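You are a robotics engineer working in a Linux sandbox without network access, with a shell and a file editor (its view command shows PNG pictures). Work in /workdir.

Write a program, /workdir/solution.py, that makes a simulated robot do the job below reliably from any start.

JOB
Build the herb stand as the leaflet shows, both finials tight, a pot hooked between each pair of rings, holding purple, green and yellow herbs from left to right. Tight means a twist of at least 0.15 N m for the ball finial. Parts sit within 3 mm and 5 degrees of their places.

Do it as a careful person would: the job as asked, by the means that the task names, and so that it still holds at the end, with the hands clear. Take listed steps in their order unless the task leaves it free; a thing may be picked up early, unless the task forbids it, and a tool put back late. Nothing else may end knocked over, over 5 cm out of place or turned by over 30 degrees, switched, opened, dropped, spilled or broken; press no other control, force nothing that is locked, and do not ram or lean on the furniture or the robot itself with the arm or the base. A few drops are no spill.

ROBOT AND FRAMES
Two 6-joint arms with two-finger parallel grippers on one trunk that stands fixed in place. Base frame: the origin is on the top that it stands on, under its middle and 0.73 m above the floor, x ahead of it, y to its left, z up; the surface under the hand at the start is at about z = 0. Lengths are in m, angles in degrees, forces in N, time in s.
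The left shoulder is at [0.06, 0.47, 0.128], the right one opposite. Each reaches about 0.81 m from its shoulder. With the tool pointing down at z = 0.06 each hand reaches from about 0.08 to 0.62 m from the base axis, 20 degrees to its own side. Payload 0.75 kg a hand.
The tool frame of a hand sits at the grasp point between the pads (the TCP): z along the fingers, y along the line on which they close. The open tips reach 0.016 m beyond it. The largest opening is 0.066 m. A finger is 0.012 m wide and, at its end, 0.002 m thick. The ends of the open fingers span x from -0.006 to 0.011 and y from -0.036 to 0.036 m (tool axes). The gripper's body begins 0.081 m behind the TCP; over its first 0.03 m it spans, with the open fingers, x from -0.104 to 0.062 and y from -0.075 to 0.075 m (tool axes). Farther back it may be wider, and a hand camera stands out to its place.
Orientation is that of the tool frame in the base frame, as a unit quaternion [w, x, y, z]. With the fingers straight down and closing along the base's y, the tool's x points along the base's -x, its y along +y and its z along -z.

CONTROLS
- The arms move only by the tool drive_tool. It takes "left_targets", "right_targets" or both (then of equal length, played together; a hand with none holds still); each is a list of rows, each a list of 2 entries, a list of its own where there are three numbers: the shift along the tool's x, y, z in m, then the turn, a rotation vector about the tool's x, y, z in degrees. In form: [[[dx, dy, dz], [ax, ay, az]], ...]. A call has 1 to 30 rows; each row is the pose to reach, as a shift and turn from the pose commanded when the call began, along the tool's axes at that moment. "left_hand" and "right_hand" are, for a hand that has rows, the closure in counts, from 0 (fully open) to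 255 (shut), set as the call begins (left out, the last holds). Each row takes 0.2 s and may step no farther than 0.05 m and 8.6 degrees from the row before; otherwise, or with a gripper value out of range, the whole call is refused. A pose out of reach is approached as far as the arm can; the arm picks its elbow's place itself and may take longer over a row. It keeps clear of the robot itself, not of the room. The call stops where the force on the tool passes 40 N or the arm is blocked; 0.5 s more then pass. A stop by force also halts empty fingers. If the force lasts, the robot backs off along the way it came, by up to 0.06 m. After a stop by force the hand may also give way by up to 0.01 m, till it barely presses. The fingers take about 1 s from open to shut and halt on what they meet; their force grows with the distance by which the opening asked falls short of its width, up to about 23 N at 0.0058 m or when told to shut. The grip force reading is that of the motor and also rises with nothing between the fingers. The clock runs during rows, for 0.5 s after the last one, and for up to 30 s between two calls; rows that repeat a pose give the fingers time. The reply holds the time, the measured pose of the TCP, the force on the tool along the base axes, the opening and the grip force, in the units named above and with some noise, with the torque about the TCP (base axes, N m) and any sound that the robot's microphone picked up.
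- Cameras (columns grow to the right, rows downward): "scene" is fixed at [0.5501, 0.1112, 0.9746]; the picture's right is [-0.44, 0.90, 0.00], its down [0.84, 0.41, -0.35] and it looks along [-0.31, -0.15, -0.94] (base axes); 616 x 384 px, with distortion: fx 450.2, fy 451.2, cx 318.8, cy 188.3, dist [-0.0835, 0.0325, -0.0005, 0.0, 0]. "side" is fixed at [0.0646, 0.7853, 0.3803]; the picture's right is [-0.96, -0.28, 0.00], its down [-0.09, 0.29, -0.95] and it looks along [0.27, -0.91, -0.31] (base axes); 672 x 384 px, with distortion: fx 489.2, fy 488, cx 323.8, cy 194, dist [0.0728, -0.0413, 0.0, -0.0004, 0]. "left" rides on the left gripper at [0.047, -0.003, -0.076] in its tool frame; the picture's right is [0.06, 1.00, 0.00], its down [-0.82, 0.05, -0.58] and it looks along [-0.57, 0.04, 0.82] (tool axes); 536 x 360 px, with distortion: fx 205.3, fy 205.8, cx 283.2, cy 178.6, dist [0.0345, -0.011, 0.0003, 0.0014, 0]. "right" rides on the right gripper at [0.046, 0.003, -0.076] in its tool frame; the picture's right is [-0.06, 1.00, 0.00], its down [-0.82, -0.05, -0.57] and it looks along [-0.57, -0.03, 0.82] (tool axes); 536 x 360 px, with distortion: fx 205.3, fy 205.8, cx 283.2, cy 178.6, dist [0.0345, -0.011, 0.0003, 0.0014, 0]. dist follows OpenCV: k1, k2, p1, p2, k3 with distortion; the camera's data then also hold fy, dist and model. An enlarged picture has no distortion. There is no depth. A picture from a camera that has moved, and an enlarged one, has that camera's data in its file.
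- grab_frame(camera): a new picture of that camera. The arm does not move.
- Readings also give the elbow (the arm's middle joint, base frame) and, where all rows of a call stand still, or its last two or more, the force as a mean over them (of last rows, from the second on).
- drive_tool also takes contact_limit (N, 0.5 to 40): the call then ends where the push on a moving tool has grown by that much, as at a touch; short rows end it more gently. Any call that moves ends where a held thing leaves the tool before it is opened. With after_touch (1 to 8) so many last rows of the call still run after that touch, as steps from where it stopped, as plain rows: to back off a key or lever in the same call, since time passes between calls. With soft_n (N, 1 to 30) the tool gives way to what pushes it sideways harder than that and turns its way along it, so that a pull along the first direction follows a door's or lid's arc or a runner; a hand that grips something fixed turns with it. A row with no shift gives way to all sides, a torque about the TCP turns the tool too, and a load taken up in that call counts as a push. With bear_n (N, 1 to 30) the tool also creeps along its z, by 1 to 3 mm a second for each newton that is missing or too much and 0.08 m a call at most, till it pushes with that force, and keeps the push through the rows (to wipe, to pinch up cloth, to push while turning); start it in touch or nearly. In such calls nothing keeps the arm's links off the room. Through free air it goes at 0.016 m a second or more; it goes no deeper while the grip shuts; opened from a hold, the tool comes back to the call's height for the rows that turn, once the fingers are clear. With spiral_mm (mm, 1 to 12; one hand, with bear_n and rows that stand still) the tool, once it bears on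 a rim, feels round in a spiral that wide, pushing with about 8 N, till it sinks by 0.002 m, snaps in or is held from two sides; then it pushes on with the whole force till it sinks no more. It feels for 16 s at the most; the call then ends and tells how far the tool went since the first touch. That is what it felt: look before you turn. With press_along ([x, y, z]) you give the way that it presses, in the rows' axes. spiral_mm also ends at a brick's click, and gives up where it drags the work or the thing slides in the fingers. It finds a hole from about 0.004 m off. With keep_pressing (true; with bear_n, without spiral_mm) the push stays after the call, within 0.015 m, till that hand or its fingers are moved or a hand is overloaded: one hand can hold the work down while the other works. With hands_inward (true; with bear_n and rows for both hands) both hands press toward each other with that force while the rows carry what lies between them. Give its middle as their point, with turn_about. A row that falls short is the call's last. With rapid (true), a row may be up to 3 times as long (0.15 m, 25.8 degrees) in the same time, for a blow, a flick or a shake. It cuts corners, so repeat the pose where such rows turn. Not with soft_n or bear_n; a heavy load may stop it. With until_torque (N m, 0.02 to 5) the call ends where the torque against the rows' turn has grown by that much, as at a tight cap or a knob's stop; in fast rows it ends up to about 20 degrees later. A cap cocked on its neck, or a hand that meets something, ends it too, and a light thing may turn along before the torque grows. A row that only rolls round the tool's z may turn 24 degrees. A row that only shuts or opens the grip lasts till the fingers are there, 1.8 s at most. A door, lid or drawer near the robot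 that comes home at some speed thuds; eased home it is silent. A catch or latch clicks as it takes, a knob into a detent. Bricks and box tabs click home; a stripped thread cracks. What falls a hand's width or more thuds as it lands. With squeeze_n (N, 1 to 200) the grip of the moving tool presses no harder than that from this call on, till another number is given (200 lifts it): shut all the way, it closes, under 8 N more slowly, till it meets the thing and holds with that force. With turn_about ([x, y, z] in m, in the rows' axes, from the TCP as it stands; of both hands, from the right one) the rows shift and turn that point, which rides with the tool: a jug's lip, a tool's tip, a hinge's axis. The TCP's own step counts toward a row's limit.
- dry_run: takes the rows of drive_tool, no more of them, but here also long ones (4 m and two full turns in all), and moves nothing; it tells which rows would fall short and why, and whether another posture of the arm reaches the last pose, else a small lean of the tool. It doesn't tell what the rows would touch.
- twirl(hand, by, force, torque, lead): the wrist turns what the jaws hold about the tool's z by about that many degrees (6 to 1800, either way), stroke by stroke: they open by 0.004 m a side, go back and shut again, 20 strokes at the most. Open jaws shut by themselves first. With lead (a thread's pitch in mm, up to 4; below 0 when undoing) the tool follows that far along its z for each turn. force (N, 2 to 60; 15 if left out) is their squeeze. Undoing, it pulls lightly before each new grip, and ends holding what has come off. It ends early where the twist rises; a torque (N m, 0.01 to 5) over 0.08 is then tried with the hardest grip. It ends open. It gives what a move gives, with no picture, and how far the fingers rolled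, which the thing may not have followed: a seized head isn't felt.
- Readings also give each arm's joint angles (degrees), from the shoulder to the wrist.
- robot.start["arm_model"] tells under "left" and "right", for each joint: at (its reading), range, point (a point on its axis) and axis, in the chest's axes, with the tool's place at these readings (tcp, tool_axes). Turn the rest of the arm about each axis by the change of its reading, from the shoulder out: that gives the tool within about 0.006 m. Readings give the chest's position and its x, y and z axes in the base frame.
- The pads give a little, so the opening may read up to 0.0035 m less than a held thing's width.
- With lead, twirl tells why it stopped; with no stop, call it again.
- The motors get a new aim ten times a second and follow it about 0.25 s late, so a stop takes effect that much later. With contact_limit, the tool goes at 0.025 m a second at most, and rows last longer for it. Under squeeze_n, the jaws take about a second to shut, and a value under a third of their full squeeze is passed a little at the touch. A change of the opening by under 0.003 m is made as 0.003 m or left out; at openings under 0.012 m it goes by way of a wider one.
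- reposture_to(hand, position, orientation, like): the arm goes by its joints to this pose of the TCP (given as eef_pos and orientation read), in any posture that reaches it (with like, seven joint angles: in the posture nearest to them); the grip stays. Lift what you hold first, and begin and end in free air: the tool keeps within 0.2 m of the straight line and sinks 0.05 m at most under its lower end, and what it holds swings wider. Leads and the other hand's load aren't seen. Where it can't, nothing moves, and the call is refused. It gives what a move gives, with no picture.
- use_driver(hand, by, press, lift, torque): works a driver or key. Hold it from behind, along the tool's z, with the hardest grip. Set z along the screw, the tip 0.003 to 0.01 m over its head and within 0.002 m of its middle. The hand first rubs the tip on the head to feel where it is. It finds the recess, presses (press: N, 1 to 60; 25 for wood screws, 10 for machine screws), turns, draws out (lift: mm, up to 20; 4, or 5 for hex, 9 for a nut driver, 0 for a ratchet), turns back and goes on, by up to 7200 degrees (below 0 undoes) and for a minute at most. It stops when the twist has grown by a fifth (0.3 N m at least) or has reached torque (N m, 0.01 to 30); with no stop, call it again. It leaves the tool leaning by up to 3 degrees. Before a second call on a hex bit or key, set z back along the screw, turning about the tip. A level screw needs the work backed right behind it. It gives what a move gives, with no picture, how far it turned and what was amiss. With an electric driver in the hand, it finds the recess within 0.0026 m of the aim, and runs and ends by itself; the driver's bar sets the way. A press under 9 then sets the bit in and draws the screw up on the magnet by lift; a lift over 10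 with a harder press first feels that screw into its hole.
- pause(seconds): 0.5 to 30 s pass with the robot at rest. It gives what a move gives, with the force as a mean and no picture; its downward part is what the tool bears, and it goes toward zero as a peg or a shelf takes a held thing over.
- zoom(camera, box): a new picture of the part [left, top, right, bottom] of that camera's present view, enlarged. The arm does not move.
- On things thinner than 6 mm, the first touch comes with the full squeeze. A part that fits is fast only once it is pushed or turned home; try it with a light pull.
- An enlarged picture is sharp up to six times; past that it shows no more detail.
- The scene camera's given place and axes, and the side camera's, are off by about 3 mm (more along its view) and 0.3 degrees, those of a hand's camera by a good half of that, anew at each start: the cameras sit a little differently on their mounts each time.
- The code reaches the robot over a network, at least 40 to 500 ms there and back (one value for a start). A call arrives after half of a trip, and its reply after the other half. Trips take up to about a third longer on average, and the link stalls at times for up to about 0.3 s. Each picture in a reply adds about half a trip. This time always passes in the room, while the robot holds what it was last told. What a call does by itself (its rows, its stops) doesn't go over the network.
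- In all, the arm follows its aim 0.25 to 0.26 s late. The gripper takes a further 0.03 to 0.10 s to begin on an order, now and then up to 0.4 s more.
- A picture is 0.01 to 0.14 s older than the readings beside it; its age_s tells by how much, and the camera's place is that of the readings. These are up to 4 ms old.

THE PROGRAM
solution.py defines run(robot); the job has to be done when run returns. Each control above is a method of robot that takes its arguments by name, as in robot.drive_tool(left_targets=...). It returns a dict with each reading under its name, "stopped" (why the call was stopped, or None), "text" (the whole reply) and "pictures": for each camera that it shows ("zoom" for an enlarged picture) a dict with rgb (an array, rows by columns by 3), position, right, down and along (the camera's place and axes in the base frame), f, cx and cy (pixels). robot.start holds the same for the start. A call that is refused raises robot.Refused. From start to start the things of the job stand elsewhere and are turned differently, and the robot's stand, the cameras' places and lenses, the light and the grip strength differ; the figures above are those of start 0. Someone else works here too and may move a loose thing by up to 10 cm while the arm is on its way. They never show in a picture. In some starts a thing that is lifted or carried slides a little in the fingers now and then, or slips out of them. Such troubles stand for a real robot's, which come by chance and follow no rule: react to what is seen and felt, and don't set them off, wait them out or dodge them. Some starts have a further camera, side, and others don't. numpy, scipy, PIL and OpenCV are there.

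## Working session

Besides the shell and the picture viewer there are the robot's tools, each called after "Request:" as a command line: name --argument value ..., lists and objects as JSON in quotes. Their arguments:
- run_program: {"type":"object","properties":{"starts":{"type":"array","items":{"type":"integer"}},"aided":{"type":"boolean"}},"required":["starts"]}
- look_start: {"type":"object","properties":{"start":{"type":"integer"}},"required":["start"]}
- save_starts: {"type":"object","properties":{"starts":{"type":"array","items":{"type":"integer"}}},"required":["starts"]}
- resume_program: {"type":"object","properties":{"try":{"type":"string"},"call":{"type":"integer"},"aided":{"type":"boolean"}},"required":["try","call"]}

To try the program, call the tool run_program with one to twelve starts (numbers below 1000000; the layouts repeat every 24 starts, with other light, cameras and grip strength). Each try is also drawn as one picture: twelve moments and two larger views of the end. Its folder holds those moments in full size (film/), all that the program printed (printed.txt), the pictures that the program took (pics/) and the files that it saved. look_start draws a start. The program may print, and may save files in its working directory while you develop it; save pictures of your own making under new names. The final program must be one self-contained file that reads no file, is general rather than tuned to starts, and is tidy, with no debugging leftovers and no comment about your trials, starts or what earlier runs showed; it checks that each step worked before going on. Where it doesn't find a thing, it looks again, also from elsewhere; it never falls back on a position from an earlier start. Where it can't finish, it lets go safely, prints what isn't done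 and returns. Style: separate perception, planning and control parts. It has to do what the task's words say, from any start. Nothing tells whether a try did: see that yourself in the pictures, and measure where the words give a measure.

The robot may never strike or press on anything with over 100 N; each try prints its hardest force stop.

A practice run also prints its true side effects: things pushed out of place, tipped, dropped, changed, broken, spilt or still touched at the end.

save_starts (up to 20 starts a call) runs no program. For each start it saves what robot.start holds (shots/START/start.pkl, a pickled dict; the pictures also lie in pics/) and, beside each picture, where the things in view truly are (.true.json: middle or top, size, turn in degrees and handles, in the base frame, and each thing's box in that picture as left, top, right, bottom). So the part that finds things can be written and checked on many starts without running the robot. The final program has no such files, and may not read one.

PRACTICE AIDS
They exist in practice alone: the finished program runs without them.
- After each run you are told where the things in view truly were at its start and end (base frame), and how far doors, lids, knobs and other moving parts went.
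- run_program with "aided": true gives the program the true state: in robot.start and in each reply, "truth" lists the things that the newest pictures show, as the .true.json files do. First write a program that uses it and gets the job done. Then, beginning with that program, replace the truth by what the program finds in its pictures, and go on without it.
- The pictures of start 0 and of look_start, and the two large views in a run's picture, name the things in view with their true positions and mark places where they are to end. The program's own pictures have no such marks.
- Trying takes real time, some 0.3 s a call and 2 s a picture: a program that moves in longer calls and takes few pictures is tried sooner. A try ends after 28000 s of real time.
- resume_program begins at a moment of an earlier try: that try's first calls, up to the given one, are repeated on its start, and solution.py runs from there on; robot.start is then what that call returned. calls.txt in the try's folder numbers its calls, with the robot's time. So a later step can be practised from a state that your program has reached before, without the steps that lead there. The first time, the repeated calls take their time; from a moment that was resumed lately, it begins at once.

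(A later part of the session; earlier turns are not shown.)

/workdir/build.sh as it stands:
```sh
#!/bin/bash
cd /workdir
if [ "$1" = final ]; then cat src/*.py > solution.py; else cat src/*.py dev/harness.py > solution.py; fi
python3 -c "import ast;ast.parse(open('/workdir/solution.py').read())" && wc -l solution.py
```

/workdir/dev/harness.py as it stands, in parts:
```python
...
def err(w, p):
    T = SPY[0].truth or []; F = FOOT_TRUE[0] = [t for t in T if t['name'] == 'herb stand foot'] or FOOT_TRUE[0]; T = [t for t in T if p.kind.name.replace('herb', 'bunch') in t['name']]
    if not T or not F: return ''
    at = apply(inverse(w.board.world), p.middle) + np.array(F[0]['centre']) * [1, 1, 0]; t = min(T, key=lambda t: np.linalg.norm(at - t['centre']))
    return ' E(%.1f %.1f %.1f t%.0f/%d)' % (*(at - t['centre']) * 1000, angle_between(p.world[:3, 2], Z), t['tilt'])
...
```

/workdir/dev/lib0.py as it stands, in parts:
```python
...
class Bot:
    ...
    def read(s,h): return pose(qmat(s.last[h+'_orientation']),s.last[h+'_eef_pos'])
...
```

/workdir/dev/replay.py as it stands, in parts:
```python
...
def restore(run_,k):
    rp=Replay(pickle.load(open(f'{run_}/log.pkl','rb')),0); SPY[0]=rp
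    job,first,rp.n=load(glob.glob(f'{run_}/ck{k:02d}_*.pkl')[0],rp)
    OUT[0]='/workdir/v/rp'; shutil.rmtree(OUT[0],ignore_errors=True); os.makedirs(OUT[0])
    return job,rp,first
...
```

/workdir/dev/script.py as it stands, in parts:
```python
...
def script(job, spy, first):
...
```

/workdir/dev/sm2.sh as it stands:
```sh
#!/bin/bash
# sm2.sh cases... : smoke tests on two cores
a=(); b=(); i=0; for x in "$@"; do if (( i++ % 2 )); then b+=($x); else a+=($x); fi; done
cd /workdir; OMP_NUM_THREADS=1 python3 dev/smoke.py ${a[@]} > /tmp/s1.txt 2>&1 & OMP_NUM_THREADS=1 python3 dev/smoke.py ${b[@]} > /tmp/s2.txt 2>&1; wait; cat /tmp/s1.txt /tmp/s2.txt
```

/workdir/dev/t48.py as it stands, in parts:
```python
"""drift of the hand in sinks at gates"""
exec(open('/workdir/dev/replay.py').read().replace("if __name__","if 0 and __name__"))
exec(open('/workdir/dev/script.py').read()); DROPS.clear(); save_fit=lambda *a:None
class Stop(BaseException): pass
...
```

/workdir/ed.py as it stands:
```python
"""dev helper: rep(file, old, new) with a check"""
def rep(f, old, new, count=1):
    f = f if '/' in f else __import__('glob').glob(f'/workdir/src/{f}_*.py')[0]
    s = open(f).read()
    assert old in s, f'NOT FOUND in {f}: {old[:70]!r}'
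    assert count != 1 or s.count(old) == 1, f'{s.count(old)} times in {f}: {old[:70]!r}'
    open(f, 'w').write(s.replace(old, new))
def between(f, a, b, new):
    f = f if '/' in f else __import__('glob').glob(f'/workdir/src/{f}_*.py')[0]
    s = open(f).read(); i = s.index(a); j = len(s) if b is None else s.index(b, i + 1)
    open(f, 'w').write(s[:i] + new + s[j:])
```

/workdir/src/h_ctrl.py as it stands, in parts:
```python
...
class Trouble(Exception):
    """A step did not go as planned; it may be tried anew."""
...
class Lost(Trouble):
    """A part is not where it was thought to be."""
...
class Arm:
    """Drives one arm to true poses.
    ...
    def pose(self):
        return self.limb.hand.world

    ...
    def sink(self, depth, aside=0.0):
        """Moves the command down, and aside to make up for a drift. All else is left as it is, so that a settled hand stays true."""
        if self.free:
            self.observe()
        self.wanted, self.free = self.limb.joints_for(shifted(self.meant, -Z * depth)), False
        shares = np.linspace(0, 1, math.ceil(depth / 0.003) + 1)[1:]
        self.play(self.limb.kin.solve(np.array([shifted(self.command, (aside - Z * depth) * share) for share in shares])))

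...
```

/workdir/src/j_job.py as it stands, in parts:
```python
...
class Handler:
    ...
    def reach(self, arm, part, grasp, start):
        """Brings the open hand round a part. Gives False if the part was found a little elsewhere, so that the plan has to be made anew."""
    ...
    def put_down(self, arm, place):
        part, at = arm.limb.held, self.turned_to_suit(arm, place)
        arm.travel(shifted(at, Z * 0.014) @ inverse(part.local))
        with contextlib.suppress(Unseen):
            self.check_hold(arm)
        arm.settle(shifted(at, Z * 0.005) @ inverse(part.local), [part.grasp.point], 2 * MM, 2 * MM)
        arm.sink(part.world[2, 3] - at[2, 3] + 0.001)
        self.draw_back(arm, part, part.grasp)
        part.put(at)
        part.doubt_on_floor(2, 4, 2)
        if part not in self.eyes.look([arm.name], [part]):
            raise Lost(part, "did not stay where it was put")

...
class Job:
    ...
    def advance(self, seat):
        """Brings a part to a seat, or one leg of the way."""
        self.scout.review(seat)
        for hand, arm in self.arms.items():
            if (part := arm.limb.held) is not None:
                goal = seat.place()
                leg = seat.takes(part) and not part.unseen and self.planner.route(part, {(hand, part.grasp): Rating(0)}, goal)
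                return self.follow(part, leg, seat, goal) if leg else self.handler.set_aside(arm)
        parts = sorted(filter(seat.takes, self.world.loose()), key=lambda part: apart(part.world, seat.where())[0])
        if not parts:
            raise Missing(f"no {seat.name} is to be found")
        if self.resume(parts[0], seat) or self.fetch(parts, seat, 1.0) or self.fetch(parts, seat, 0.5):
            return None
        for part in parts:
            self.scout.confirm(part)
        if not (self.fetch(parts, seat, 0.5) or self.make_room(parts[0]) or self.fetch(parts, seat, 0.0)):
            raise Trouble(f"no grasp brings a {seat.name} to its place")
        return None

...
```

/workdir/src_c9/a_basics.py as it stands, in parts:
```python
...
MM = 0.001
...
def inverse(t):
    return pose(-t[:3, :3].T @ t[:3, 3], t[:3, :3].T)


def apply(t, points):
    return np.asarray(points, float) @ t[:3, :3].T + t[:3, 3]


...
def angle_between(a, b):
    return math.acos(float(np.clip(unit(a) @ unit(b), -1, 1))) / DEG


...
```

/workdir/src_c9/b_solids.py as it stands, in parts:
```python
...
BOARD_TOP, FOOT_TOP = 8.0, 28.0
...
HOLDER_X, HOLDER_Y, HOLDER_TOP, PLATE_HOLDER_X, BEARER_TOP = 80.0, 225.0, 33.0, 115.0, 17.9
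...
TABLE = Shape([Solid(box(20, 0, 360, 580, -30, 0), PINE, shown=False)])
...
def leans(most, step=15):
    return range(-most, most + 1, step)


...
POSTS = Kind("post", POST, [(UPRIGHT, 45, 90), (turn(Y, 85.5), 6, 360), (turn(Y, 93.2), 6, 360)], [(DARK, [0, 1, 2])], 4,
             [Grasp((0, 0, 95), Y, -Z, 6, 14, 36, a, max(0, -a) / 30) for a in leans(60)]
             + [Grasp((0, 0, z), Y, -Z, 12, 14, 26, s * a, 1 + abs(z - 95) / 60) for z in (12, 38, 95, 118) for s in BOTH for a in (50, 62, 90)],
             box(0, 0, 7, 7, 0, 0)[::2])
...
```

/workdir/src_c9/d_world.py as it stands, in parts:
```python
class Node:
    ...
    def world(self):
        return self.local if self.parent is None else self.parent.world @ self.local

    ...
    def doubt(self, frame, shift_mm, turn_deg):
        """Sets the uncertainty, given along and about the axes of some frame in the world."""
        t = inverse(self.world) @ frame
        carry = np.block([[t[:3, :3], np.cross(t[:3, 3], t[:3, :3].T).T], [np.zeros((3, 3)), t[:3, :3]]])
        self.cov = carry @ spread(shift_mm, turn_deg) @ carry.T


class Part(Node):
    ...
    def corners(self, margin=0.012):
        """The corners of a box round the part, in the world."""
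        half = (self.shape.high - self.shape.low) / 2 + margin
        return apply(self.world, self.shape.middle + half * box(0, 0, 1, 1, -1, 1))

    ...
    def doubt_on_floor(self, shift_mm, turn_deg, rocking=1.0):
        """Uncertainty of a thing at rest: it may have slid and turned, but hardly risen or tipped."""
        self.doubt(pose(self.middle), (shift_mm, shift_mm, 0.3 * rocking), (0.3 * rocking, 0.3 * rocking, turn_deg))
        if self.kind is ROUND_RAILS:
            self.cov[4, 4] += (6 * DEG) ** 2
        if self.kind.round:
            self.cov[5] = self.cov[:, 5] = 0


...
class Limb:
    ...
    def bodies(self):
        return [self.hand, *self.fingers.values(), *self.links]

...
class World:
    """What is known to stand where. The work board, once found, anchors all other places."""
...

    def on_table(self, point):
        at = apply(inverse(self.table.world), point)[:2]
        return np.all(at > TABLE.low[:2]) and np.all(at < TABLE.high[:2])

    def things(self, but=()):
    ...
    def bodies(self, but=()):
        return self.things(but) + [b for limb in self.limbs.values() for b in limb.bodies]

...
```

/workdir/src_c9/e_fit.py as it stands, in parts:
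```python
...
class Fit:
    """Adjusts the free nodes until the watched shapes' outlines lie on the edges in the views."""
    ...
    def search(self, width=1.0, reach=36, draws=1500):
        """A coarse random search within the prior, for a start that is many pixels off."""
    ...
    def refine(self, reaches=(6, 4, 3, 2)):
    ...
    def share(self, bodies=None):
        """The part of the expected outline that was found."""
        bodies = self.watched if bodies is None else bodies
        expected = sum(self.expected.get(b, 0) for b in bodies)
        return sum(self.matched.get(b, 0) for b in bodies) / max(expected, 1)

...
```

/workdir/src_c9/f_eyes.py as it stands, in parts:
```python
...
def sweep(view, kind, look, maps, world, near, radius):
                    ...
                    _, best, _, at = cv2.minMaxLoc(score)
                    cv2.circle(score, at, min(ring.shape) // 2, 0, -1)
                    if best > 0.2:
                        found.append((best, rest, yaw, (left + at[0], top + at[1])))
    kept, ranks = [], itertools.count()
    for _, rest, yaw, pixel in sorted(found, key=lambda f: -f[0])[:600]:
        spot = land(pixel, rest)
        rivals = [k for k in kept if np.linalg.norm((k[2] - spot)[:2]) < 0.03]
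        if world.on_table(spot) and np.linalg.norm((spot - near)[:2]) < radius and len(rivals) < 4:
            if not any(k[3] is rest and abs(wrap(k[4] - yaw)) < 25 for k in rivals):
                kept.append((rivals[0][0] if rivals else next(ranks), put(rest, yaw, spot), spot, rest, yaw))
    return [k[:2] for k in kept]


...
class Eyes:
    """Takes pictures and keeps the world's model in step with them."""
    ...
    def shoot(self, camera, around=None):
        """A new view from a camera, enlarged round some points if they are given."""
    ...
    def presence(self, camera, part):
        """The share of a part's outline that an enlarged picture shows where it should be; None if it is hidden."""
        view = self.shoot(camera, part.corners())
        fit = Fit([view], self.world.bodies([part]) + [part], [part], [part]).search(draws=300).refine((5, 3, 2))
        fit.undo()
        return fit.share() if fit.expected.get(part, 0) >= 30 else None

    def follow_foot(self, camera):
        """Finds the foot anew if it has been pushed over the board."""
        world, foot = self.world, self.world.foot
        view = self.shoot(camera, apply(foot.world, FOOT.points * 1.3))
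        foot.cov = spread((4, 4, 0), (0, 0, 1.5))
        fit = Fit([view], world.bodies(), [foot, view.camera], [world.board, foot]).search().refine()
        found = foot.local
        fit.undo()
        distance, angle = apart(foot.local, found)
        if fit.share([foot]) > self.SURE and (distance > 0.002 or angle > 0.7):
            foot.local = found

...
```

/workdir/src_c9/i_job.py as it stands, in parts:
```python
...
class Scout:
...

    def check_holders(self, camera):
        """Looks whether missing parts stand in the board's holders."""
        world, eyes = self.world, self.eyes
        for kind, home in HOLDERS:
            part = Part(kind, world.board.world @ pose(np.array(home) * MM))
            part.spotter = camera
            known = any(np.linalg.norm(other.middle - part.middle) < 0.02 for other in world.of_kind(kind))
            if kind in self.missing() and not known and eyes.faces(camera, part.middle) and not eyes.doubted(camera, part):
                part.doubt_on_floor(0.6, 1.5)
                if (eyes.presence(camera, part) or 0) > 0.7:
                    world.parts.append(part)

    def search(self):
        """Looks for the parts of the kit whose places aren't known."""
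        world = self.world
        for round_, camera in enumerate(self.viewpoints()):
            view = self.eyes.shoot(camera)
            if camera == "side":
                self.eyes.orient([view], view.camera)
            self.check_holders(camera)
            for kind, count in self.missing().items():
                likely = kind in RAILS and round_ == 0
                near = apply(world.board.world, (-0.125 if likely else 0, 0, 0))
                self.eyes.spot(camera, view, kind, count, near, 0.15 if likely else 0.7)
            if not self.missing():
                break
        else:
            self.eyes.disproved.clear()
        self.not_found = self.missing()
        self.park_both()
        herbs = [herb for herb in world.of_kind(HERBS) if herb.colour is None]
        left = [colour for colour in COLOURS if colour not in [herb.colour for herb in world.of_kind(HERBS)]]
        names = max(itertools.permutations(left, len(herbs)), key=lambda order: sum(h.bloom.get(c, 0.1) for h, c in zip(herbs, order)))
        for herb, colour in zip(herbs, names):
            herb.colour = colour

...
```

```bash
cd /workdir && cp -r src src_c10 && cat > /tmp/e1.py <<'EOF'
exec(open('/workdir/ed.py').read())
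rep('h', "math.ceil(depth / 0.003) + 1)[1:]", "max(math.ceil(depth / 0.003), 1) + 1)[1:]")
rep('j', "arm.sink(part.world[2, 3] - at[2, 3] + 0.001)", "arm.sink(max(part.world[2, 3] - at[2, 3], 0) + 0.001)")
rep('i', '''    def check_holders(self, camera):
        """Looks whether missing parts stand in the board's holders."""''', '''    def check_holders(self, camera, may_lean=False):
        """Looks whether missing parts stand in the board's holders. A post that has slipped back into one may lean."""''')
rep('i', "if (eyes.presence(camera, part) or 0) > 0.7:", "if (eyes.presence(camera, part) or 0) > 0.7 or (may_lean and kind is POSTS and eyes.leans(camera, part)):")
rep('i', '''            self.check_holders(camera)
            for kind''', '''            self.check_holders(camera, may_lean=camera != "scene")
            for kind''')
rep('f', '''    def follow_foot(self, camera):''', '''    def leans(self, camera, post):
        """Whether a post is seen to lean in its holder; it is given the lean that fits best."""
        view = self.shoot(camera, post.corners(0.025))
        post.doubt(post.world @ pose(Z * (HOLDER_TOP - BOARD_TOP) / 2 * MM), (1, 1, 0.3), (5, 5, 0))
        fit = Fit([view], self.world.bodies() + [post], [post], [post]).search().refine()
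        return fit.share() > self.SURE and fit.matched[post] >= 30

    def follow_foot(self, camera):''')
rep('d', '''        """Uncertainty of a thing at rest: it may have slid and turned, but hardly risen or tipped."""
''', '''        """Uncertainty of a thing at rest: it may have slid and turned, but hardly risen or tipped, unless it leans already."""
        if self.kind is POSTS and self.upright and angle_between(self.world[:3, 2], Z) > 2.5:
            rocking *= 4
''')
rep('d', '''    def on_table(self, point):
        at = apply(inverse(self.table.world), point)[:2]
        return np.all(at > TABLE.low[:2]) and np.all(at < TABLE.high[:2])
''', '''    def at_hand(self, point):
        """Whether a point is on the table, and not beyond the arms' reach."""
        at = apply(inverse(self.table.world), point)[:2]
        near = any(np.linalg.norm((point - limb.kin.shoulder)[:2]) < 0.72 for limb in self.limbs.values())
        return near and np.all(at > TABLE.low[:2]) and np.all(at < TABLE.high[:2])
''')
rep('f', "world.on_table(spot)", "world.at_hand(spot)")
rep('j', '''            raise Trouble(f"no grasp brings a {seat.name} to its place")''', '''            raise Lost(parts[0], "can't be brought to its place from where it seems to be")''')
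EOF
python3 /tmp/e1.py; grep -n "on_table" -r src dev/*.py | head; cat dev/script.py; cat dev/replay.py | head -40
```

```text
def compare(job, spy):
    w = job.world
    truth = spy.start.get('truth')
    if not truth: return
    T = {t['name']: t for t in truth}; f = np.array(T['herb stand foot']['centre']) * [1, 1, 0]; off = w.board.world[:3, 3] - f
    print('anchor off', off * 1000, heading(w.board.world[:3, 0]), 'leaflet', None if w.leaflet is None else (w.leaflet.world[:2, 3] - off[:2] - T['leaflet']['centre'][:2]) * 1000)
    for p in w.parts:
        t = min(truth, key=lambda t: np.linalg.norm(p.middle - off - t['centre']))
        print('  ', p.name, '~', t['name'], np.round((p.middle - off - t['centre']) * 1000, 1), 'yaw', round(wrap(heading(p.world[:3, 0]) - t['yaw'] - 90)) if p.kind in (POTS, SQUARE_RAILS, ROUND_RAILS) else '', 'tilt', round(angle_between(p.world[:3, 2], Z)), t['tilt'], {k: round(v, 2) for k, v in (getattr(p, 'bloom', None) or {}).items()} or '')
def script(job, spy, first):
    last = CONF.get('last', 99)
    try:
        if first == 0:
            checkpoint(job, 0); job.scout.survey()
            with contextlib.suppress(Exception): compare(job, spy)
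        for k, seat in enumerate(job.leaflet_steps(), 1):
            if k < first: seat.part = job.seats[k - 1].part; continue
            job.seats = job.seats[:k - 1]
            checkpoint(job, k)
            if k > last: return
            print(f'=== step {k} {seat.name} at call {spy.n} t {spy.t}')
            job.seats.append(seat); job.fill(seat)
        checkpoint(job, k + 1)
    except Trouble as t:
        print('STOPPED', t)
    job.stand_back(); print('UNDONE', job.undone())
"""replay.py RUN [checkpoint number]: runs the current code on the recorded replies"""
import sys,glob,os,shutil
for f in sorted(glob.glob('/workdir/src/*.py'))+['/workdir/dev/harness.py']: exec(compile(open(f).read(),f,'exec'))
def restore(run_,k):
    rp=Replay(pickle.load(open(f'{run_}/log.pkl','rb')),0); SPY[0]=rp
    job,first,rp.n=load(glob.glob(f'{run_}/ck{k:02d}_*.pkl')[0],rp)
    OUT[0]='/workdir/v/rp'; shutil.rmtree(OUT[0],ignore_errors=True); os.makedirs(OUT[0])
    return job,rp,first
if __name__=='__main__' and len(sys.argv)>1 and 'replay' in sys.argv[0]:
    job,rp,first=restore(sys.argv[1],int(sys.argv[2]))
    if len(sys.argv)>3: CONF['last']=int(sys.argv[3])
    script(job,rp,first)
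```

```bash
cd /workdir && cat > dev/t60.py <<'EOF'
exec(open('/workdir/dev/replay.py').read().replace("if __name__","if 0 and __name__"))
exec(open('/workdir/dev/script.py').read()); DROPS.clear()
class Stop(BaseException): pass
_shoot=Eyes.shoot; last=[None]; reuse=[False]
def shoot(s,c,a=None):
    if not reuse[0]: last[0]=_shoot(s,c,a)
    return last[0]
Eyes.shoot=shoot
_leans=Eyes.leans
def leans(s,c,p):
    reuse[0]=True; r=_leans(s,c,p); reuse[0]=False; f=LASTFIT[0]
    print('LEANS',SPY[0].n,c,r,round(f.share(),2),f.matched.get(p),err(s.world,p),np.round(p.world[:3,2],2),file=sys.stderr)
    if SPY[0].n>135: raise Stop
    return False
Eyes.leans=leans
World.at_hand=lambda self,point: (lambda at: np.all(at > TABLE.low[:2]) and np.all(at < TABLE.high[:2]))(apply(inverse(self.table.world), point)[:2])
job,rp,first=restore('runs/030_start48',1)
# skip the injected calls
for n in range(50,58): print(n, rp.all[n][1], {k:(v if 'targets' not in k else len(v)) for k,v in rp.all[n][2].items()})
_p=Arm.play
def play(self,aims,**o):
    if SPY[0].n==51: SPY[0].n=54
    return _p(self,aims,**o)
Arm.play=play
sys.stdout=io.StringIO()
try: script(job,rp,first)
except Stop: pass
except Exception as e: print('end',repr(e)[:80],file=sys.stderr)
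EOF
timeout 500 python3 dev/t60.py
```

```text
50 drive_tool {'left_targets': 5}
51 drive_tool {'left_targets': 5, 'left_hand': 255, 'squeeze_n': 200}
52 drive_tool {'left_targets': 6}
53 drive_tool {'left_targets': 4, 'left_hand': 108}
54 drive_tool {'left_targets': 6, 'left_hand': 255}
55 drive_tool {'left_targets': 1}
56 drive_tool {'left_targets': 10, 'left_hand': 0}
57 zoom {'camera': 'scene', 'box': [196, 116, 447, 273]}LEANS 77 side True 0.94 110  E(-0.2 -0.9 -0.5 t7/7) [-0.13 -0.    0.99]
LEANS 95 left True 0.9 76  E(0.1 0.6 -0.7 t8/7) [-0.14  0.    0.99]
LEANS 105 left False 0.4 35  E(3.6 3.8 -0.5 t7/7) [-0.08  0.09  0.99]
LEANS 115 left False 1.0 19  E(0.0 1.7 -0.6 t8/7) [-0.12  0.04  0.99]
LEANS 125 left True 0.98 60  E(0.3 1.5 -0.6 t8/7) [-0.13  0.    0.99]
LEANS 163 right False 0.0 None  E(8.0 -1.0 0.1 t0/7) [ 0. -0.  1.]
```

```bash
cd /workdir && echo '{"cap":4800,"drops":{"96":[["post",0,0.9,0]]}}' > dev/conf.json && ./build.sh && timeout 560 dev/sm2.sh 0 1 2 3 | tail -20
```

```text
2732 solution.py
--- 0 None cpu 53 t 793
--- 2 None cpu 53 t 780
--- 1 None cpu 34 t 744
--- 3 None cpu 62 t 797
```

Request:
run_program --starts '[96,97,98,99,100,101,102,103,104,105,106,107]' --aided true

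```text
start 96: the program ran to its end; ended at 1432 s after 1074 calls; force stops 0; side effects: none; picture: runs/032_start96/film.png
truly, at the start (base frame, m): name plate middle [0.425, 0.017, 0.026], turned -90.0 degrees; square post middle [0.39, -0.208, 0.086], turned -90.0 degrees; square rail middle [0.214, 0.017, 0.026], turned -90.0 degrees; hanging pot middle [0.37, 0.321, 0.049], turned -69.0 degrees; round rail middle [0.156, 0.017, 0.024], turned -90.0 degrees; purple lavender bunch middle [0.142, -0.242, 0.06], turned 77.0 degrees; yellow camomile bunch middle [0.403, -0.287, 0.06], turned -136.0 degrees; hanging pot middle [0.261, 0.337, 0.049], turned -90.0 degrees; green basil bunch middle [0.229, -0.338, 0.06], turned -76.0 degrees; square post middle [0.39, 0.242, 0.086], turned -90.0 degrees; hanging pot middle [0.216, 0.242, 0.049], turned -90.0 degrees; ball finial middle [0.316, 0.256, 0.021], turned 81.0 degrees; ball finial middle [0.31, -0.208, 0.027], turned -90.0 degrees; herb stand foot middle [0.31, 0.017, 0.032], turned -90.0 degrees; white work board middle [0.29, 0.017, 0.017], turned -90.0 degrees; leaflet middle [0.59, -0.018, 0.133], turned -90.0 degrees
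truly, at the end (base frame, m): name plate middle [0.27, 0.016, 0.046], turned -91.0 degrees; square post middle [0.334, -0.128, 0.106], turned -2.0 degrees; square rail middle [0.335, 0.017, 0.105], turned -90.0 degrees; hanging pot middle [0.307, 0.018, 0.133], turned -90.0 degrees; round rail middle [0.333, 0.017, 0.166], turned -90.0 degrees; purple lavender bunch middle [0.297, 0.103, 0.147], turned 165.0 degrees; yellow camomile bunch middle [0.297, -0.07, 0.147], turned -166.0 degrees; hanging pot middle [0.307, -0.071, 0.133], turned -90.0 degrees; green basil bunch middle [0.296, 0.018, 0.147], turned 178.0 degrees; square post middle [0.334, 0.162, 0.106], turned -93.0 degrees; hanging pot middle [0.307, 0.104, 0.133], turned -90.0 degrees; ball finial middle [0.333, 0.162, 0.192], turned -141.0 degrees; ball finial middle [0.333, -0.129, 0.192], turned -85.0 degrees

start 97: the program ran to its end; ended at 1349 s after 898 calls; force stops 0; side effects: none; picture: runs/032_start97/film.png
truly, at the start (base frame, m): name plate middle [0.375, -0.033, 0.026], turned -90.0 degrees; square post middle [0.34, -0.258, 0.086], turned -90.0 degrees; square rail middle [0.154, -0.06, 0.026], turned 88.0 degrees; hanging pot middle [0.316, 0.281, 0.049], turned 31.0 degrees; round rail middle [0.106, -0.033, 0.024], turned -90.0 degrees; purple lavender bunch middle [0.194, -0.376, 0.06], turned -176.0 degrees; yellow camomile bunch middle [0.334, -0.382, 0.06], turned 61.0 degrees; hanging pot middle [0.211, 0.287, 0.049], turned -90.0 degrees; green basil bunch middle [0.097, -0.297, 0.06], turned -82.0 degrees; square post middle [0.34, 0.192, 0.086], turned -90.0 degrees; hanging pot middle [0.166, 0.192, 0.049], turned -90.0 degrees; ball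 finial middle [0.26, 0.192, 0.027], turned -90.0 degrees; ball finial middle [0.26, -0.258, 0.027], turned -90.0 degrees; leaflet middle [0.521, 0.057, 0.133], turned -89.0 degrees; herb stand foot middle [0.26, -0.033, 0.032], turned -90.0 degrees; white work board middle [0.24, -0.033, 0.017], turned -90.0 degrees
truly, at the end (base frame, m): name plate middle [0.22, -0.032, 0.046], turned -90.0 degrees; square post middle [0.284, -0.178, 0.106], turned -3.0 degrees; square rail middle [0.285, -0.032, 0.105], turned 90.0 degrees; hanging pot middle [0.258, -0.034, 0.133], turned -90.0 degrees; round rail middle [0.284, -0.033, 0.166], turned -90.0 degrees; purple lavender bunch middle [0.247, 0.055, 0.148], turned -40.0 degrees; yellow camomile bunch middle [0.245, -0.121, 0.147], turned 30.0 degrees; hanging pot middle [0.258, -0.122, 0.133], turned -90.0 degrees; green basil bunch middle [0.248, -0.033, 0.148], turned -52.0 degrees; square post middle [0.284, 0.113, 0.106], turned 177.0 degrees; hanging pot middle [0.258, 0.054, 0.133], turned -90.0 degrees; ball finial middle [0.284, 0.113, 0.192], turned -140.0 degrees; ball finial middle [0.284, -0.178, 0.192], turned -93.0 degrees

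start 98: the program ran to its end; ended at 1792 s after 1067 calls; force stops 1, the hardest at 43 N; side effects: none; picture: runs/032_start98/film.png
truly, at the start (base frame, m): name plate middle [0.475, -0.033, 0.026], turned -90.0 degrees; square post middle [0.44, -0.258, 0.086], turned -90.0 degrees; square rail middle [0.264, -0.033, 0.026], turned -90.0 degrees; hanging pot middle [0.432, 0.298, 0.049], turned -104.0 degrees; round rail middle [0.206, -0.033, 0.024], turned -90.0 degrees; purple lavender bunch middle [0.452, -0.339, 0.06], turned 145.0 degrees; yellow camomile bunch middle [0.26, -0.272, 0.06], turned 80.0 degrees; hanging pot middle [0.319, 0.29, 0.049], turned -132.0 degrees; green basil bunch middle [0.227, -0.385, 0.06], turned -140.0 degrees; square post middle [0.44, 0.192, 0.086], turned -90.0 degrees; hanging pot middle [0.266, 0.192, 0.049], turned -90.0 degrees; ball finial middle [0.38, 0.203, 0.021], turned 5.0 degrees; ball finial middle [0.36, -0.258, 0.027], turned -90.0 degrees; herb stand foot middle [0.36, -0.033, 0.032], turned -90.0 degrees; white work board middle [0.34, -0.033, 0.017], turned -90.0 degrees; leaflet middle [0.631, 0.008, 0.133], turned -92.0 degrees
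truly, at the end (base frame, m): name plate middle [0.32, -0.033, 0.046], turned -90.0 degrees; square post middle [0.384, -0.179, 0.106], turned -92.0 degrees; square rail middle [0.384, -0.033, 0.105], turned 90.0 degrees; hanging pot middle [0.357, -0.119, 0.133], turned -90.0 degrees; round rail middle [0.384, -0.033, 0.166], turned 90.0 degrees; purple lavender bunch middle [0.348, 0.056, 0.148], turned -172.0 degrees; yellow camomile bunch middle [0.344, -0.118, 0.147], turned 21.0 degrees; hanging pot middle [0.357, -0.033, 0.133], turned -90.0 degrees; green basil bunch middle [0.346, -0.034, 0.147], turned -156.0 degrees; square post middle [0.384, 0.112, 0.106], turned 178.0 degrees; hanging pot middle [0.358, 0.057, 0.133], turned -90.0 degrees; ball finial middle [0.383, 0.112, 0.192], turned -126.0 degrees; ball finial middle [0.383, -0.179, 0.192], turned -89.0 degrees

start 99: the program ran to its end; ended at 1602 s after 1021 calls; force stops 0; side effects: none; picture: runs/032_start99/film.png
truly, at the start (base frame, m): name plate middle [0.425, -0.033, 0.026], turned -90.0 degrees; square post middle [0.39, -0.258, 0.086], turned -90.0 degrees; square rail middle [0.214, -0.033, 0.026], turned -90.0 degrees; hanging pot middle [0.376, 0.287, 0.049], turned -90.0 degrees; round rail middle [0.156, -0.033, 0.024], turned -90.0 degrees; purple lavender bunch middle [0.145, -0.354, 0.06], turned -89.0 degrees; yellow camomile bunch middle [0.43, -0.357, 0.06], turned -52.0 degrees; hanging pot middle [0.261, 0.287, 0.049], turned -90.0 degrees; green basil bunch middle [0.137, -0.281, 0.06], turned 159.0 degrees; square post middle [0.39, 0.192, 0.086], turned -90.0 degrees; hanging pot middle [0.216, 0.192, 0.049], turned -90.0 degrees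; ball finial middle [0.31, 0.192, 0.027], turned -90.0 degrees; ball finial middle [0.298, -0.275, 0.021], turned -80.0 degrees; herb stand foot middle [0.31, -0.033, 0.032], turned -90.0 degrees; white work board middle [0.29, -0.033, 0.017], turned -90.0 degrees; leaflet middle [0.576, -0.045, 0.133], turned -93.0 degrees
truly, at the end (base frame, m): name plate middle [0.27, -0.033, 0.046], turned -90.0 degrees; square post middle [0.334, -0.178, 0.106], turned -3.0 degrees; square rail middle [0.335, -0.033, 0.105], turned -90.0 degrees; hanging pot middle [0.307, -0.12, 0.133], turned -90.0 degrees; round rail middle [0.333, -0.032, 0.166], turned -90.0 degrees; purple lavender bunch middle [0.296, 0.055, 0.147], turned 46.0 degrees; yellow camomile bunch middle [0.297, -0.12, 0.148], turned -54.0 degrees; hanging pot middle [0.307, -0.033, 0.133], turned -90.0 degrees; green basil bunch middle [0.295, -0.034, 0.147], turned 82.0 degrees; square post middle [0.334, 0.112, 0.106], turned 178.0 degrees; hanging pot middle [0.307, 0.055, 0.133], turned -90.0 degrees; ball finial middle [0.333, 0.112, 0.192], turned -122.0 degrees; ball finial middle [0.333, -0.178, 0.192], turned 168.0 degrees

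start 100: the program ran to its end; ended at 1327 s after 984 calls; force stops 0; side effects: none; picture: runs/032_start100/film.png
truly, at the start (base frame, m): name plate middle [0.425, 0.017, 0.026], turned -90.0 degrees; square post middle [0.39, -0.208, 0.086], turned -90.0 degrees; square rail middle [0.214, 0.017, 0.026], turned -90.0 degrees; hanging pot middle [0.376, 0.337, 0.049], turned -90.0 degrees; round rail middle [0.156, 0.017, 0.024], turned -90.0 degrees; purple lavender bunch middle [0.237, -0.28, 0.06], turned 2.0 degrees; yellow camomile bunch middle [0.397, -0.303, 0.06], turned -90.0 degrees; hanging pot middle [0.248, 0.348, 0.049], turned -147.0 degrees; green basil bunch middle [0.329, -0.337, 0.06], turned 9.0 degrees; square post middle [0.39, 0.242, 0.086], turned -90.0 degrees; hanging pot middle [0.216, 0.242, 0.049], turned -90.0 degrees; ball finial middle [0.31, 0.242, 0.027], turned -90.0 degrees; ball finial middle [0.302, -0.207, 0.022], turned 151.0 degrees; herb stand foot middle [0.31, 0.017, 0.032], turned -90.0 degrees; white work board middle [0.29, 0.017, 0.017], turned -90.0 degrees; leaflet middle [0.572, -0.028, 0.133], turned -93.0 degrees
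truly, at the end (base frame, m): name plate middle [0.27, 0.017, 0.046], turned -90.0 degrees; square post middle [0.334, -0.129, 0.106], turned -3.0 degrees; square rail middle [0.335, 0.017, 0.105], turned -90.0 degrees; hanging pot middle [0.308, 0.019, 0.133], turned -90.0 degrees; round rail middle [0.334, 0.017, 0.166], turned -90.0 degrees; purple lavender bunch middle [0.298, 0.107, 0.148], turned 47.0 degrees; yellow camomile bunch middle [0.297, -0.071, 0.148], turned -120.0 degrees; hanging pot middle [0.307, -0.071, 0.133], turned -90.0 degrees; green basil bunch middle [0.296, 0.018, 0.148], turned 8.0 degrees; square post middle [0.334, 0.162, 0.106], turned -93.0 degrees; hanging pot middle [0.308, 0.106, 0.133], turned -90.0 degrees; ball finial middle [0.334, 0.162, 0.192], turned -121.0 degrees; ball finial middle [0.333, -0.129, 0.192], turned 145.0 degrees

start 101: the program ran to its end; ended at 1553 s after 1050 calls; force stops 0; side effects: none; picture: runs/032_start101/film.png
truly, at the start (base frame, m): name plate middle [0.425, 0.017, 0.026], turned -90.0 degrees; square post middle [0.39, -0.208, 0.086], turned -90.0 degrees; square rail middle [0.214, 0.017, 0.026], turned -90.0 degrees; hanging pot middle [0.376, 0.337, 0.049], turned -90.0 degrees; round rail middle [0.156, 0.017, 0.024], turned -90.0 degrees; purple lavender bunch middle [0.305, -0.322, 0.06], turned -173.0 degrees; yellow camomile bunch middle [0.421, -0.314, 0.06], turned -49.0 degrees; hanging pot middle [0.261, 0.337, 0.049], turned -90.0 degrees; green basil bunch middle [0.168, -0.338, 0.06], turned -108.0 degrees; square post middle [0.39, 0.242, 0.086], turned -90.0 degrees; hanging pot middle [0.216, 0.242, 0.049], turned -90.0 degrees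; ball finial middle [0.31, 0.242, 0.027], turned -90.0 degrees; ball finial middle [0.31, -0.208, 0.027], turned -90.0 degrees; herb stand foot middle [0.31, 0.017, 0.032], turned -90.0 degrees; white work board middle [0.29, 0.017, 0.017], turned -90.0 degrees; leaflet middle [0.571, 0.031, 0.133], turned -88.0 degrees
truly, at the end (base frame, m): name plate middle [0.27, 0.018, 0.046], turned -90.0 degrees; square post middle [0.334, -0.128, 0.106], turned -3.0 degrees; square rail middle [0.335, 0.017, 0.105], turned -90.0 degrees; hanging pot middle [0.308, -0.07, 0.133], turned -90.0 degrees; round rail middle [0.335, 0.017, 0.166], turned -90.0 degrees; purple lavender bunch middle [0.299, 0.107, 0.148], turned 156.0 degrees; yellow camomile bunch middle [0.297, -0.069, 0.148], turned -78.0 degrees; hanging pot middle [0.308, 0.018, 0.133], turned -90.0 degrees; green basil bunch middle [0.298, 0.02, 0.148], turned 58.0 degrees; square post middle [0.335, 0.162, 0.106], turned 177.0 degrees; hanging pot middle [0.308, 0.107, 0.133], turned -90.0 degrees; ball finial middle [0.334, 0.162, 0.192], turned -120.0 degrees; ball finial middle [0.334, -0.128, 0.192], turned -79.0 degrees

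start 102: the program ran to its end; ended at 1833 s after 1050 calls; force stops 0; side effects: none; picture: runs/032_start102/film.png
truly, at the start (base frame, m): name plate middle [0.375, -0.033, 0.026], turned -90.0 degrees; square post middle [0.34, -0.258, 0.086], turned -90.0 degrees; square rail middle [0.164, -0.033, 0.026], turned -90.0 degrees; hanging pot middle [0.326, 0.287, 0.049], turned -90.0 degrees; round rail middle [0.106, -0.033, 0.024], turned -90.0 degrees; purple lavender bunch middle [0.493, -0.341, 0.022], turned 82.0 degrees; yellow camomile bunch middle [0.22, -0.488, 0.022], turned -179.0 degrees; hanging pot middle [0.211, 0.287, 0.049], turned -90.0 degrees; green basil bunch middle [0.203, -0.268, 0.06], turned 120.0 degrees; square post middle [0.34, 0.192, 0.086], turned -90.0 degrees; hanging pot middle [0.166, 0.192, 0.049], turned -90.0 degrees; ball finial middle [0.26, 0.192, 0.027], turned -90.0 degrees; ball finial middle [0.26, -0.258, 0.027], turned -90.0 degrees; leaflet middle [0.524, 0.02, 0.133], turned -93.0 degrees; herb stand foot middle [0.26, -0.033, 0.032], turned -90.0 degrees; white work board middle [0.24, -0.033, 0.017], turned -90.0 degrees
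truly, at the end (base frame, m): name plate middle [0.219, -0.033, 0.046], turned -90.0 degrees; square post middle [0.284, -0.178, 0.106], turned -2.0 degrees; square rail middle [0.285, -0.033, 0.105], turned -90.0 degrees; hanging pot middle [0.257, -0.121, 0.133], turned -90.0 degrees; round rail middle [0.283, -0.032, 0.166], turned -90.0 degrees; purple lavender bunch middle [0.248, 0.057, 0.147], turned 90.0 degrees; yellow camomile bunch middle [0.246, -0.12, 0.147], turned -58.0 degrees; hanging pot middle [0.257, -0.031, 0.133], turned -90.0 degrees; green basil bunch middle [0.246, -0.031, 0.147], turned 30.0 degrees; square post middle [0.284, 0.112, 0.106], turned -93.0 degrees; hanging pot middle [0.257, 0.057, 0.133], turned -90.0 degrees; ball finial middle [0.284, 0.112, 0.192], turned -137.0 degrees; ball finial middle [0.283, -0.178, 0.192], turned 85.0 degrees

start 103: the program ran to its end; ended at 1588 s after 983 calls; force stops 0; side effects: none; picture: runs/032_start103/film.png
truly, at the start (base frame, m): name plate middle [0.425, 0.017, 0.026], turned -90.0 degrees; square post middle [0.39, -0.208, 0.086], turned -90.0 degrees; square rail middle [0.214, 0.017, 0.026], turned -90.0 degrees; hanging pot middle [0.374, 0.318, 0.049], turned 25.0 degrees; round rail middle [0.156, 0.017, 0.024], turned -90.0 degrees; purple lavender bunch middle [0.438, -0.283, 0.06], turned 9.0 degrees; yellow camomile bunch middle [0.206, -0.287, 0.06], turned -158.0 degrees; hanging pot middle [0.261, 0.337, 0.049], turned -90.0 degrees; green basil bunch middle [0.035, -0.272, 0.022], turned -85.0 degrees; square post middle [0.39, 0.242, 0.086], turned -90.0 degrees; hanging pot middle [0.216, 0.242, 0.049], turned -90.0 degrees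; ball finial middle [0.31, 0.242, 0.027], turned -90.0 degrees; ball finial middle [0.31, -0.208, 0.027], turned -90.0 degrees; herb stand foot middle [0.31, 0.017, 0.032], turned -90.0 degrees; white work board middle [0.29, 0.017, 0.017], turned -90.0 degrees; leaflet middle [0.563, -0.018, 0.133], turned -91.0 degrees
truly, at the end (base frame, m): name plate middle [0.27, 0.017, 0.046], turned -90.0 degrees; square post middle [0.334, -0.128, 0.106], turned -3.0 degrees; square rail middle [0.335, 0.017, 0.105], turned -90.0 degrees; hanging pot middle [0.308, 0.018, 0.133], turned -90.0 degrees; round rail middle [0.334, 0.017, 0.166], turned -90.0 degrees; purple lavender bunch middle [0.297, 0.107, 0.148], turned 40.0 degrees; yellow camomile bunch middle [0.296, -0.067, 0.147], turned 67.0 degrees; hanging pot middle [0.307, -0.069, 0.133], turned -90.0 degrees; green basil bunch middle [0.298, 0.019, 0.147], turned 144.0 degrees; square post middle [0.335, 0.162, 0.106], turned 177.0 degrees; hanging pot middle [0.308, 0.105, 0.133], turned -90.0 degrees; ball finial middle [0.334, 0.162, 0.192], turned -122.0 degrees; ball finial middle [0.333, -0.128, 0.192], turned -92.0 degrees

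start 104: the program ran to its end; ended at 1508 s after 950 calls; force stops 0; side effects: none; picture: runs/032_start104/film.png
truly, at the start (base frame, m): name plate middle [0.475, 0.017, 0.026], turned -90.0 degrees; square post middle [0.44, -0.208, 0.086], turned -90.0 degrees; square rail middle [0.264, 0.017, 0.026], turned -90.0 degrees; hanging pot middle [0.426, 0.337, 0.049], turned -90.0 degrees; round rail middle [0.206, 0.017, 0.024], turned -90.0 degrees; purple lavender bunch middle [0.474, -0.287, 0.06], turned 179.0 degrees; yellow camomile bunch middle [0.462, -0.425, 0.022], turned -175.0 degrees; hanging pot middle [0.298, 0.326, 0.049], turned 88.0 degrees; green basil bunch middle [0.28, -0.314, 0.06], turned -170.0 degrees; square post middle [0.44, 0.242, 0.086], turned -90.0 degrees; hanging pot middle [0.266, 0.242, 0.049], turned -90.0 degrees; ball finial middle [0.36, 0.242, 0.027], turned -90.0 degrees; ball finial middle [0.36, -0.208, 0.027], turned -90.0 degrees; herb stand foot middle [0.36, 0.017, 0.032], turned -90.0 degrees; white work board middle [0.34, 0.017, 0.017], turned -90.0 degrees; leaflet middle [0.623, -0.066, 0.133], turned -93.0 degrees
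truly, at the end (base frame, m): name plate middle [0.319, 0.017, 0.046], turned -90.0 degrees; square post middle [0.383, -0.129, 0.106], turned -2.0 degrees; square rail middle [0.384, 0.017, 0.105], turned -90.0 degrees; hanging pot middle [0.356, -0.069, 0.133], turned -90.0 degrees; round rail middle [0.382, 0.017, 0.166], turned 90.0 degrees; purple lavender bunch middle [0.347, 0.108, 0.147], turned 138.0 degrees; yellow camomile bunch middle [0.346, -0.07, 0.147], turned -134.0 degrees; hanging pot middle [0.356, 0.018, 0.133], turned -90.0 degrees; green basil bunch middle [0.346, 0.018, 0.147], turned 143.0 degrees; square post middle [0.384, 0.162, 0.106], turned -92.0 degrees; hanging pot middle [0.357, 0.107, 0.133], turned -90.0 degrees; ball finial middle [0.383, 0.162, 0.192], turned -124.0 degrees; ball finial middle [0.382, -0.129, 0.192], turned -87.0 degrees

start 105: the program ran to its end; ended at 1710 s after 1084 calls; force stops 0; side effects: none; picture: runs/032_start105/film.png
truly, at the start (base frame, m): name plate middle [0.375, 0.017, 0.026], turned -90.0 degrees; square post middle [0.34, -0.208, 0.086], turned -90.0 degrees; square rail middle [0.164, 0.017, 0.026], turned -90.0 degrees; hanging pot middle [0.304, 0.337, 0.049], turned -172.0 degrees; round rail middle [0.106, 0.017, 0.024], turned -90.0 degrees; purple lavender bunch middle [0.122, -0.34, 0.06], turned 59.0 degrees; yellow camomile bunch middle [0.268, -0.341, 0.06], turned -126.0 degrees; hanging pot middle [0.211, 0.337, 0.049], turned -90.0 degrees; green basil bunch middle [0.109, -0.245, 0.06], turned 45.0 degrees; square post middle [0.34, 0.242, 0.086], turned -90.0 degrees; hanging pot middle [0.166, 0.242, 0.049], turned -90.0 degrees;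 ball finial middle [0.26, 0.242, 0.027], turned -90.0 degrees; ball finial middle [0.253, -0.22, 0.021], turned 12.0 degrees; herb stand foot middle [0.26, 0.017, 0.032], turned -90.0 degrees; leaflet middle [0.512, 0.03, 0.133], turned -89.0 degrees; white work board middle [0.24, 0.017, 0.017], turned -90.0 degrees
truly, at the end (base frame, m): name plate middle [0.22, 0.017, 0.046], turned -90.0 degrees; square post middle [0.284, -0.128, 0.106], turned -3.0 degrees; square rail middle [0.285, 0.017, 0.105], turned -90.0 degrees; hanging pot middle [0.258, -0.071, 0.133], turned -90.0 degrees; round rail middle [0.285, 0.017, 0.166], turned -90.0 degrees; purple lavender bunch middle [0.248, 0.104, 0.148], turned -120.0 degrees; yellow camomile bunch middle [0.246, -0.072, 0.148], turned -173.0 degrees; hanging pot middle [0.258, 0.019, 0.133], turned -90.0 degrees; green basil bunch middle [0.248, 0.018, 0.148], turned -106.0 degrees; square post middle [0.285, 0.162, 0.106], turned 177.0 degrees; hanging pot middle [0.258, 0.104, 0.134], turned -90.0 degrees; ball finial middle [0.284, 0.162, 0.192], turned -126.0 degrees; ball finial middle [0.284, -0.128, 0.192], turned 163.0 degrees

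start 106: the program ran to its end; ended at 1299 s after 946 calls; force stops 0; side effects: none; picture: runs/032_start106/film.png
truly, at the start (base frame, m): name plate middle [0.425, 0.017, 0.026], turned -90.0 degrees; square post middle [0.39, -0.208, 0.086], turned -90.0 degrees; square rail middle [0.214, 0.017, 0.026], turned -90.0 degrees; hanging pot middle [0.376, 0.337, 0.049], turned -90.0 degrees; round rail middle [0.156, 0.017, 0.024], turned -90.0 degrees; purple lavender bunch middle [0.184, -0.231, 0.06], turned -101.0 degrees; yellow camomile bunch middle [0.166, -0.315, 0.06], turned 138.0 degrees; hanging pot middle [0.277, 0.348, 0.049], turned -178.0 degrees; green basil bunch middle [0.44, -0.294, 0.06], turned -128.0 degrees; square post middle [0.39, 0.242, 0.086], turned -90.0 degrees; hanging pot middle [0.216, 0.242, 0.049], turned -90.0 degrees; ball finial middle [0.31, 0.242, 0.027], turned -90.0 degrees; ball finial middle [0.31, -0.208, 0.027], turned -90.0 degrees; herb stand foot middle [0.31, 0.017, 0.032], turned -90.0 degrees; white work board middle [0.29, 0.017, 0.017], turned -90.0 degrees; leaflet middle [0.565, -0.03, 0.133], turned -90.0 degrees
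truly, at the end (base frame, m): name plate middle [0.27, 0.017, 0.046], turned -90.0 degrees; square post middle [0.334, -0.128, 0.106], turned -3.0 degrees; square rail middle [0.335, 0.017, 0.105], turned -90.0 degrees; hanging pot middle [0.308, 0.018, 0.133], turned -90.0 degrees; round rail middle [0.334, 0.017, 0.166], turned -90.0 degrees; purple lavender bunch middle [0.298, 0.104, 0.148], turned -42.0 degrees; yellow camomile bunch middle [0.296, -0.07, 0.147], turned -71.0 degrees; hanging pot middle [0.307, -0.071, 0.133], turned -90.0 degrees; green basil bunch middle [0.297, 0.018, 0.147], turned -129.0 degrees; square post middle [0.334, 0.162, 0.106], turned 177.0 degrees; hanging pot middle [0.308, 0.105, 0.133], turned -90.0 degrees; ball finial middle [0.334, 0.162, 0.192], turned -119.0 degrees; ball finial middle [0.333, -0.128, 0.192], turned -89.0 degrees

start 107: the program ran to its end; ended at 1318 s after 965 calls; force stops 0; side effects: none; picture: runs/032_start107/film.png
truly, at the start (base frame, m): name plate middle [0.375, 0.017, 0.026], turned -90.0 degrees; square post middle [0.34, -0.208, 0.086], turned -90.0 degrees; square rail middle [0.164, 0.017, 0.026], turned -90.0 degrees; hanging pot middle [0.326, 0.337, 0.049], turned -90.0 degrees; round rail middle [0.106, 0.017, 0.024], turned -90.0 degrees; purple lavender bunch middle [0.254, -0.43, 0.022], turned -159.0 degrees; yellow camomile bunch middle [0.282, -0.284, 0.06], turned 50.0 degrees; hanging pot middle [0.211, 0.337, 0.049], turned -90.0 degrees; green basil bunch middle [0.116, -0.26, 0.06], turned 71.0 degrees; square post middle [0.34, 0.242, 0.086], turned -90.0 degrees; hanging pot middle [0.166, 0.242, 0.049], turned -90.0 degrees; ball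 finial middle [0.273, 0.25, 0.022], turned 113.0 degrees; ball finial middle [0.26, -0.208, 0.027], turned -90.0 degrees; herb stand foot middle [0.26, 0.017, 0.032], turned -90.0 degrees; leaflet middle [0.538, 0.074, 0.133], turned -90.0 degrees; white work board middle [0.24, 0.017, 0.017], turned -90.0 degrees
truly, at the end (base frame, m): name plate middle [0.22, 0.018, 0.046], turned -90.0 degrees; square post middle [0.285, -0.128, 0.106], turned -3.0 degrees; square rail middle [0.285, 0.017, 0.105], turned -90.0 degrees; hanging pot middle [0.258, -0.072, 0.134], turned -90.0 degrees; round rail middle [0.285, 0.017, 0.166], turned -90.0 degrees; purple lavender bunch middle [0.249, 0.105, 0.148], turned -21.0 degrees; yellow camomile bunch middle [0.248, -0.071, 0.148], turned -10.0 degrees; hanging pot middle [0.258, 0.016, 0.134], turned -90.0 degrees; green basil bunch middle [0.247, 0.015, 0.148], turned -109.0 degrees; square post middle [0.285, 0.162, 0.106], turned 177.0 degrees; hanging pot middle [0.258, 0.104, 0.134], turned -90.0 degrees; ball finial middle [0.284, 0.162, 0.192], turned -124.0 degrees; ball finial middle [0.284, -0.128, 0.192], turned -155.0 degrees
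```

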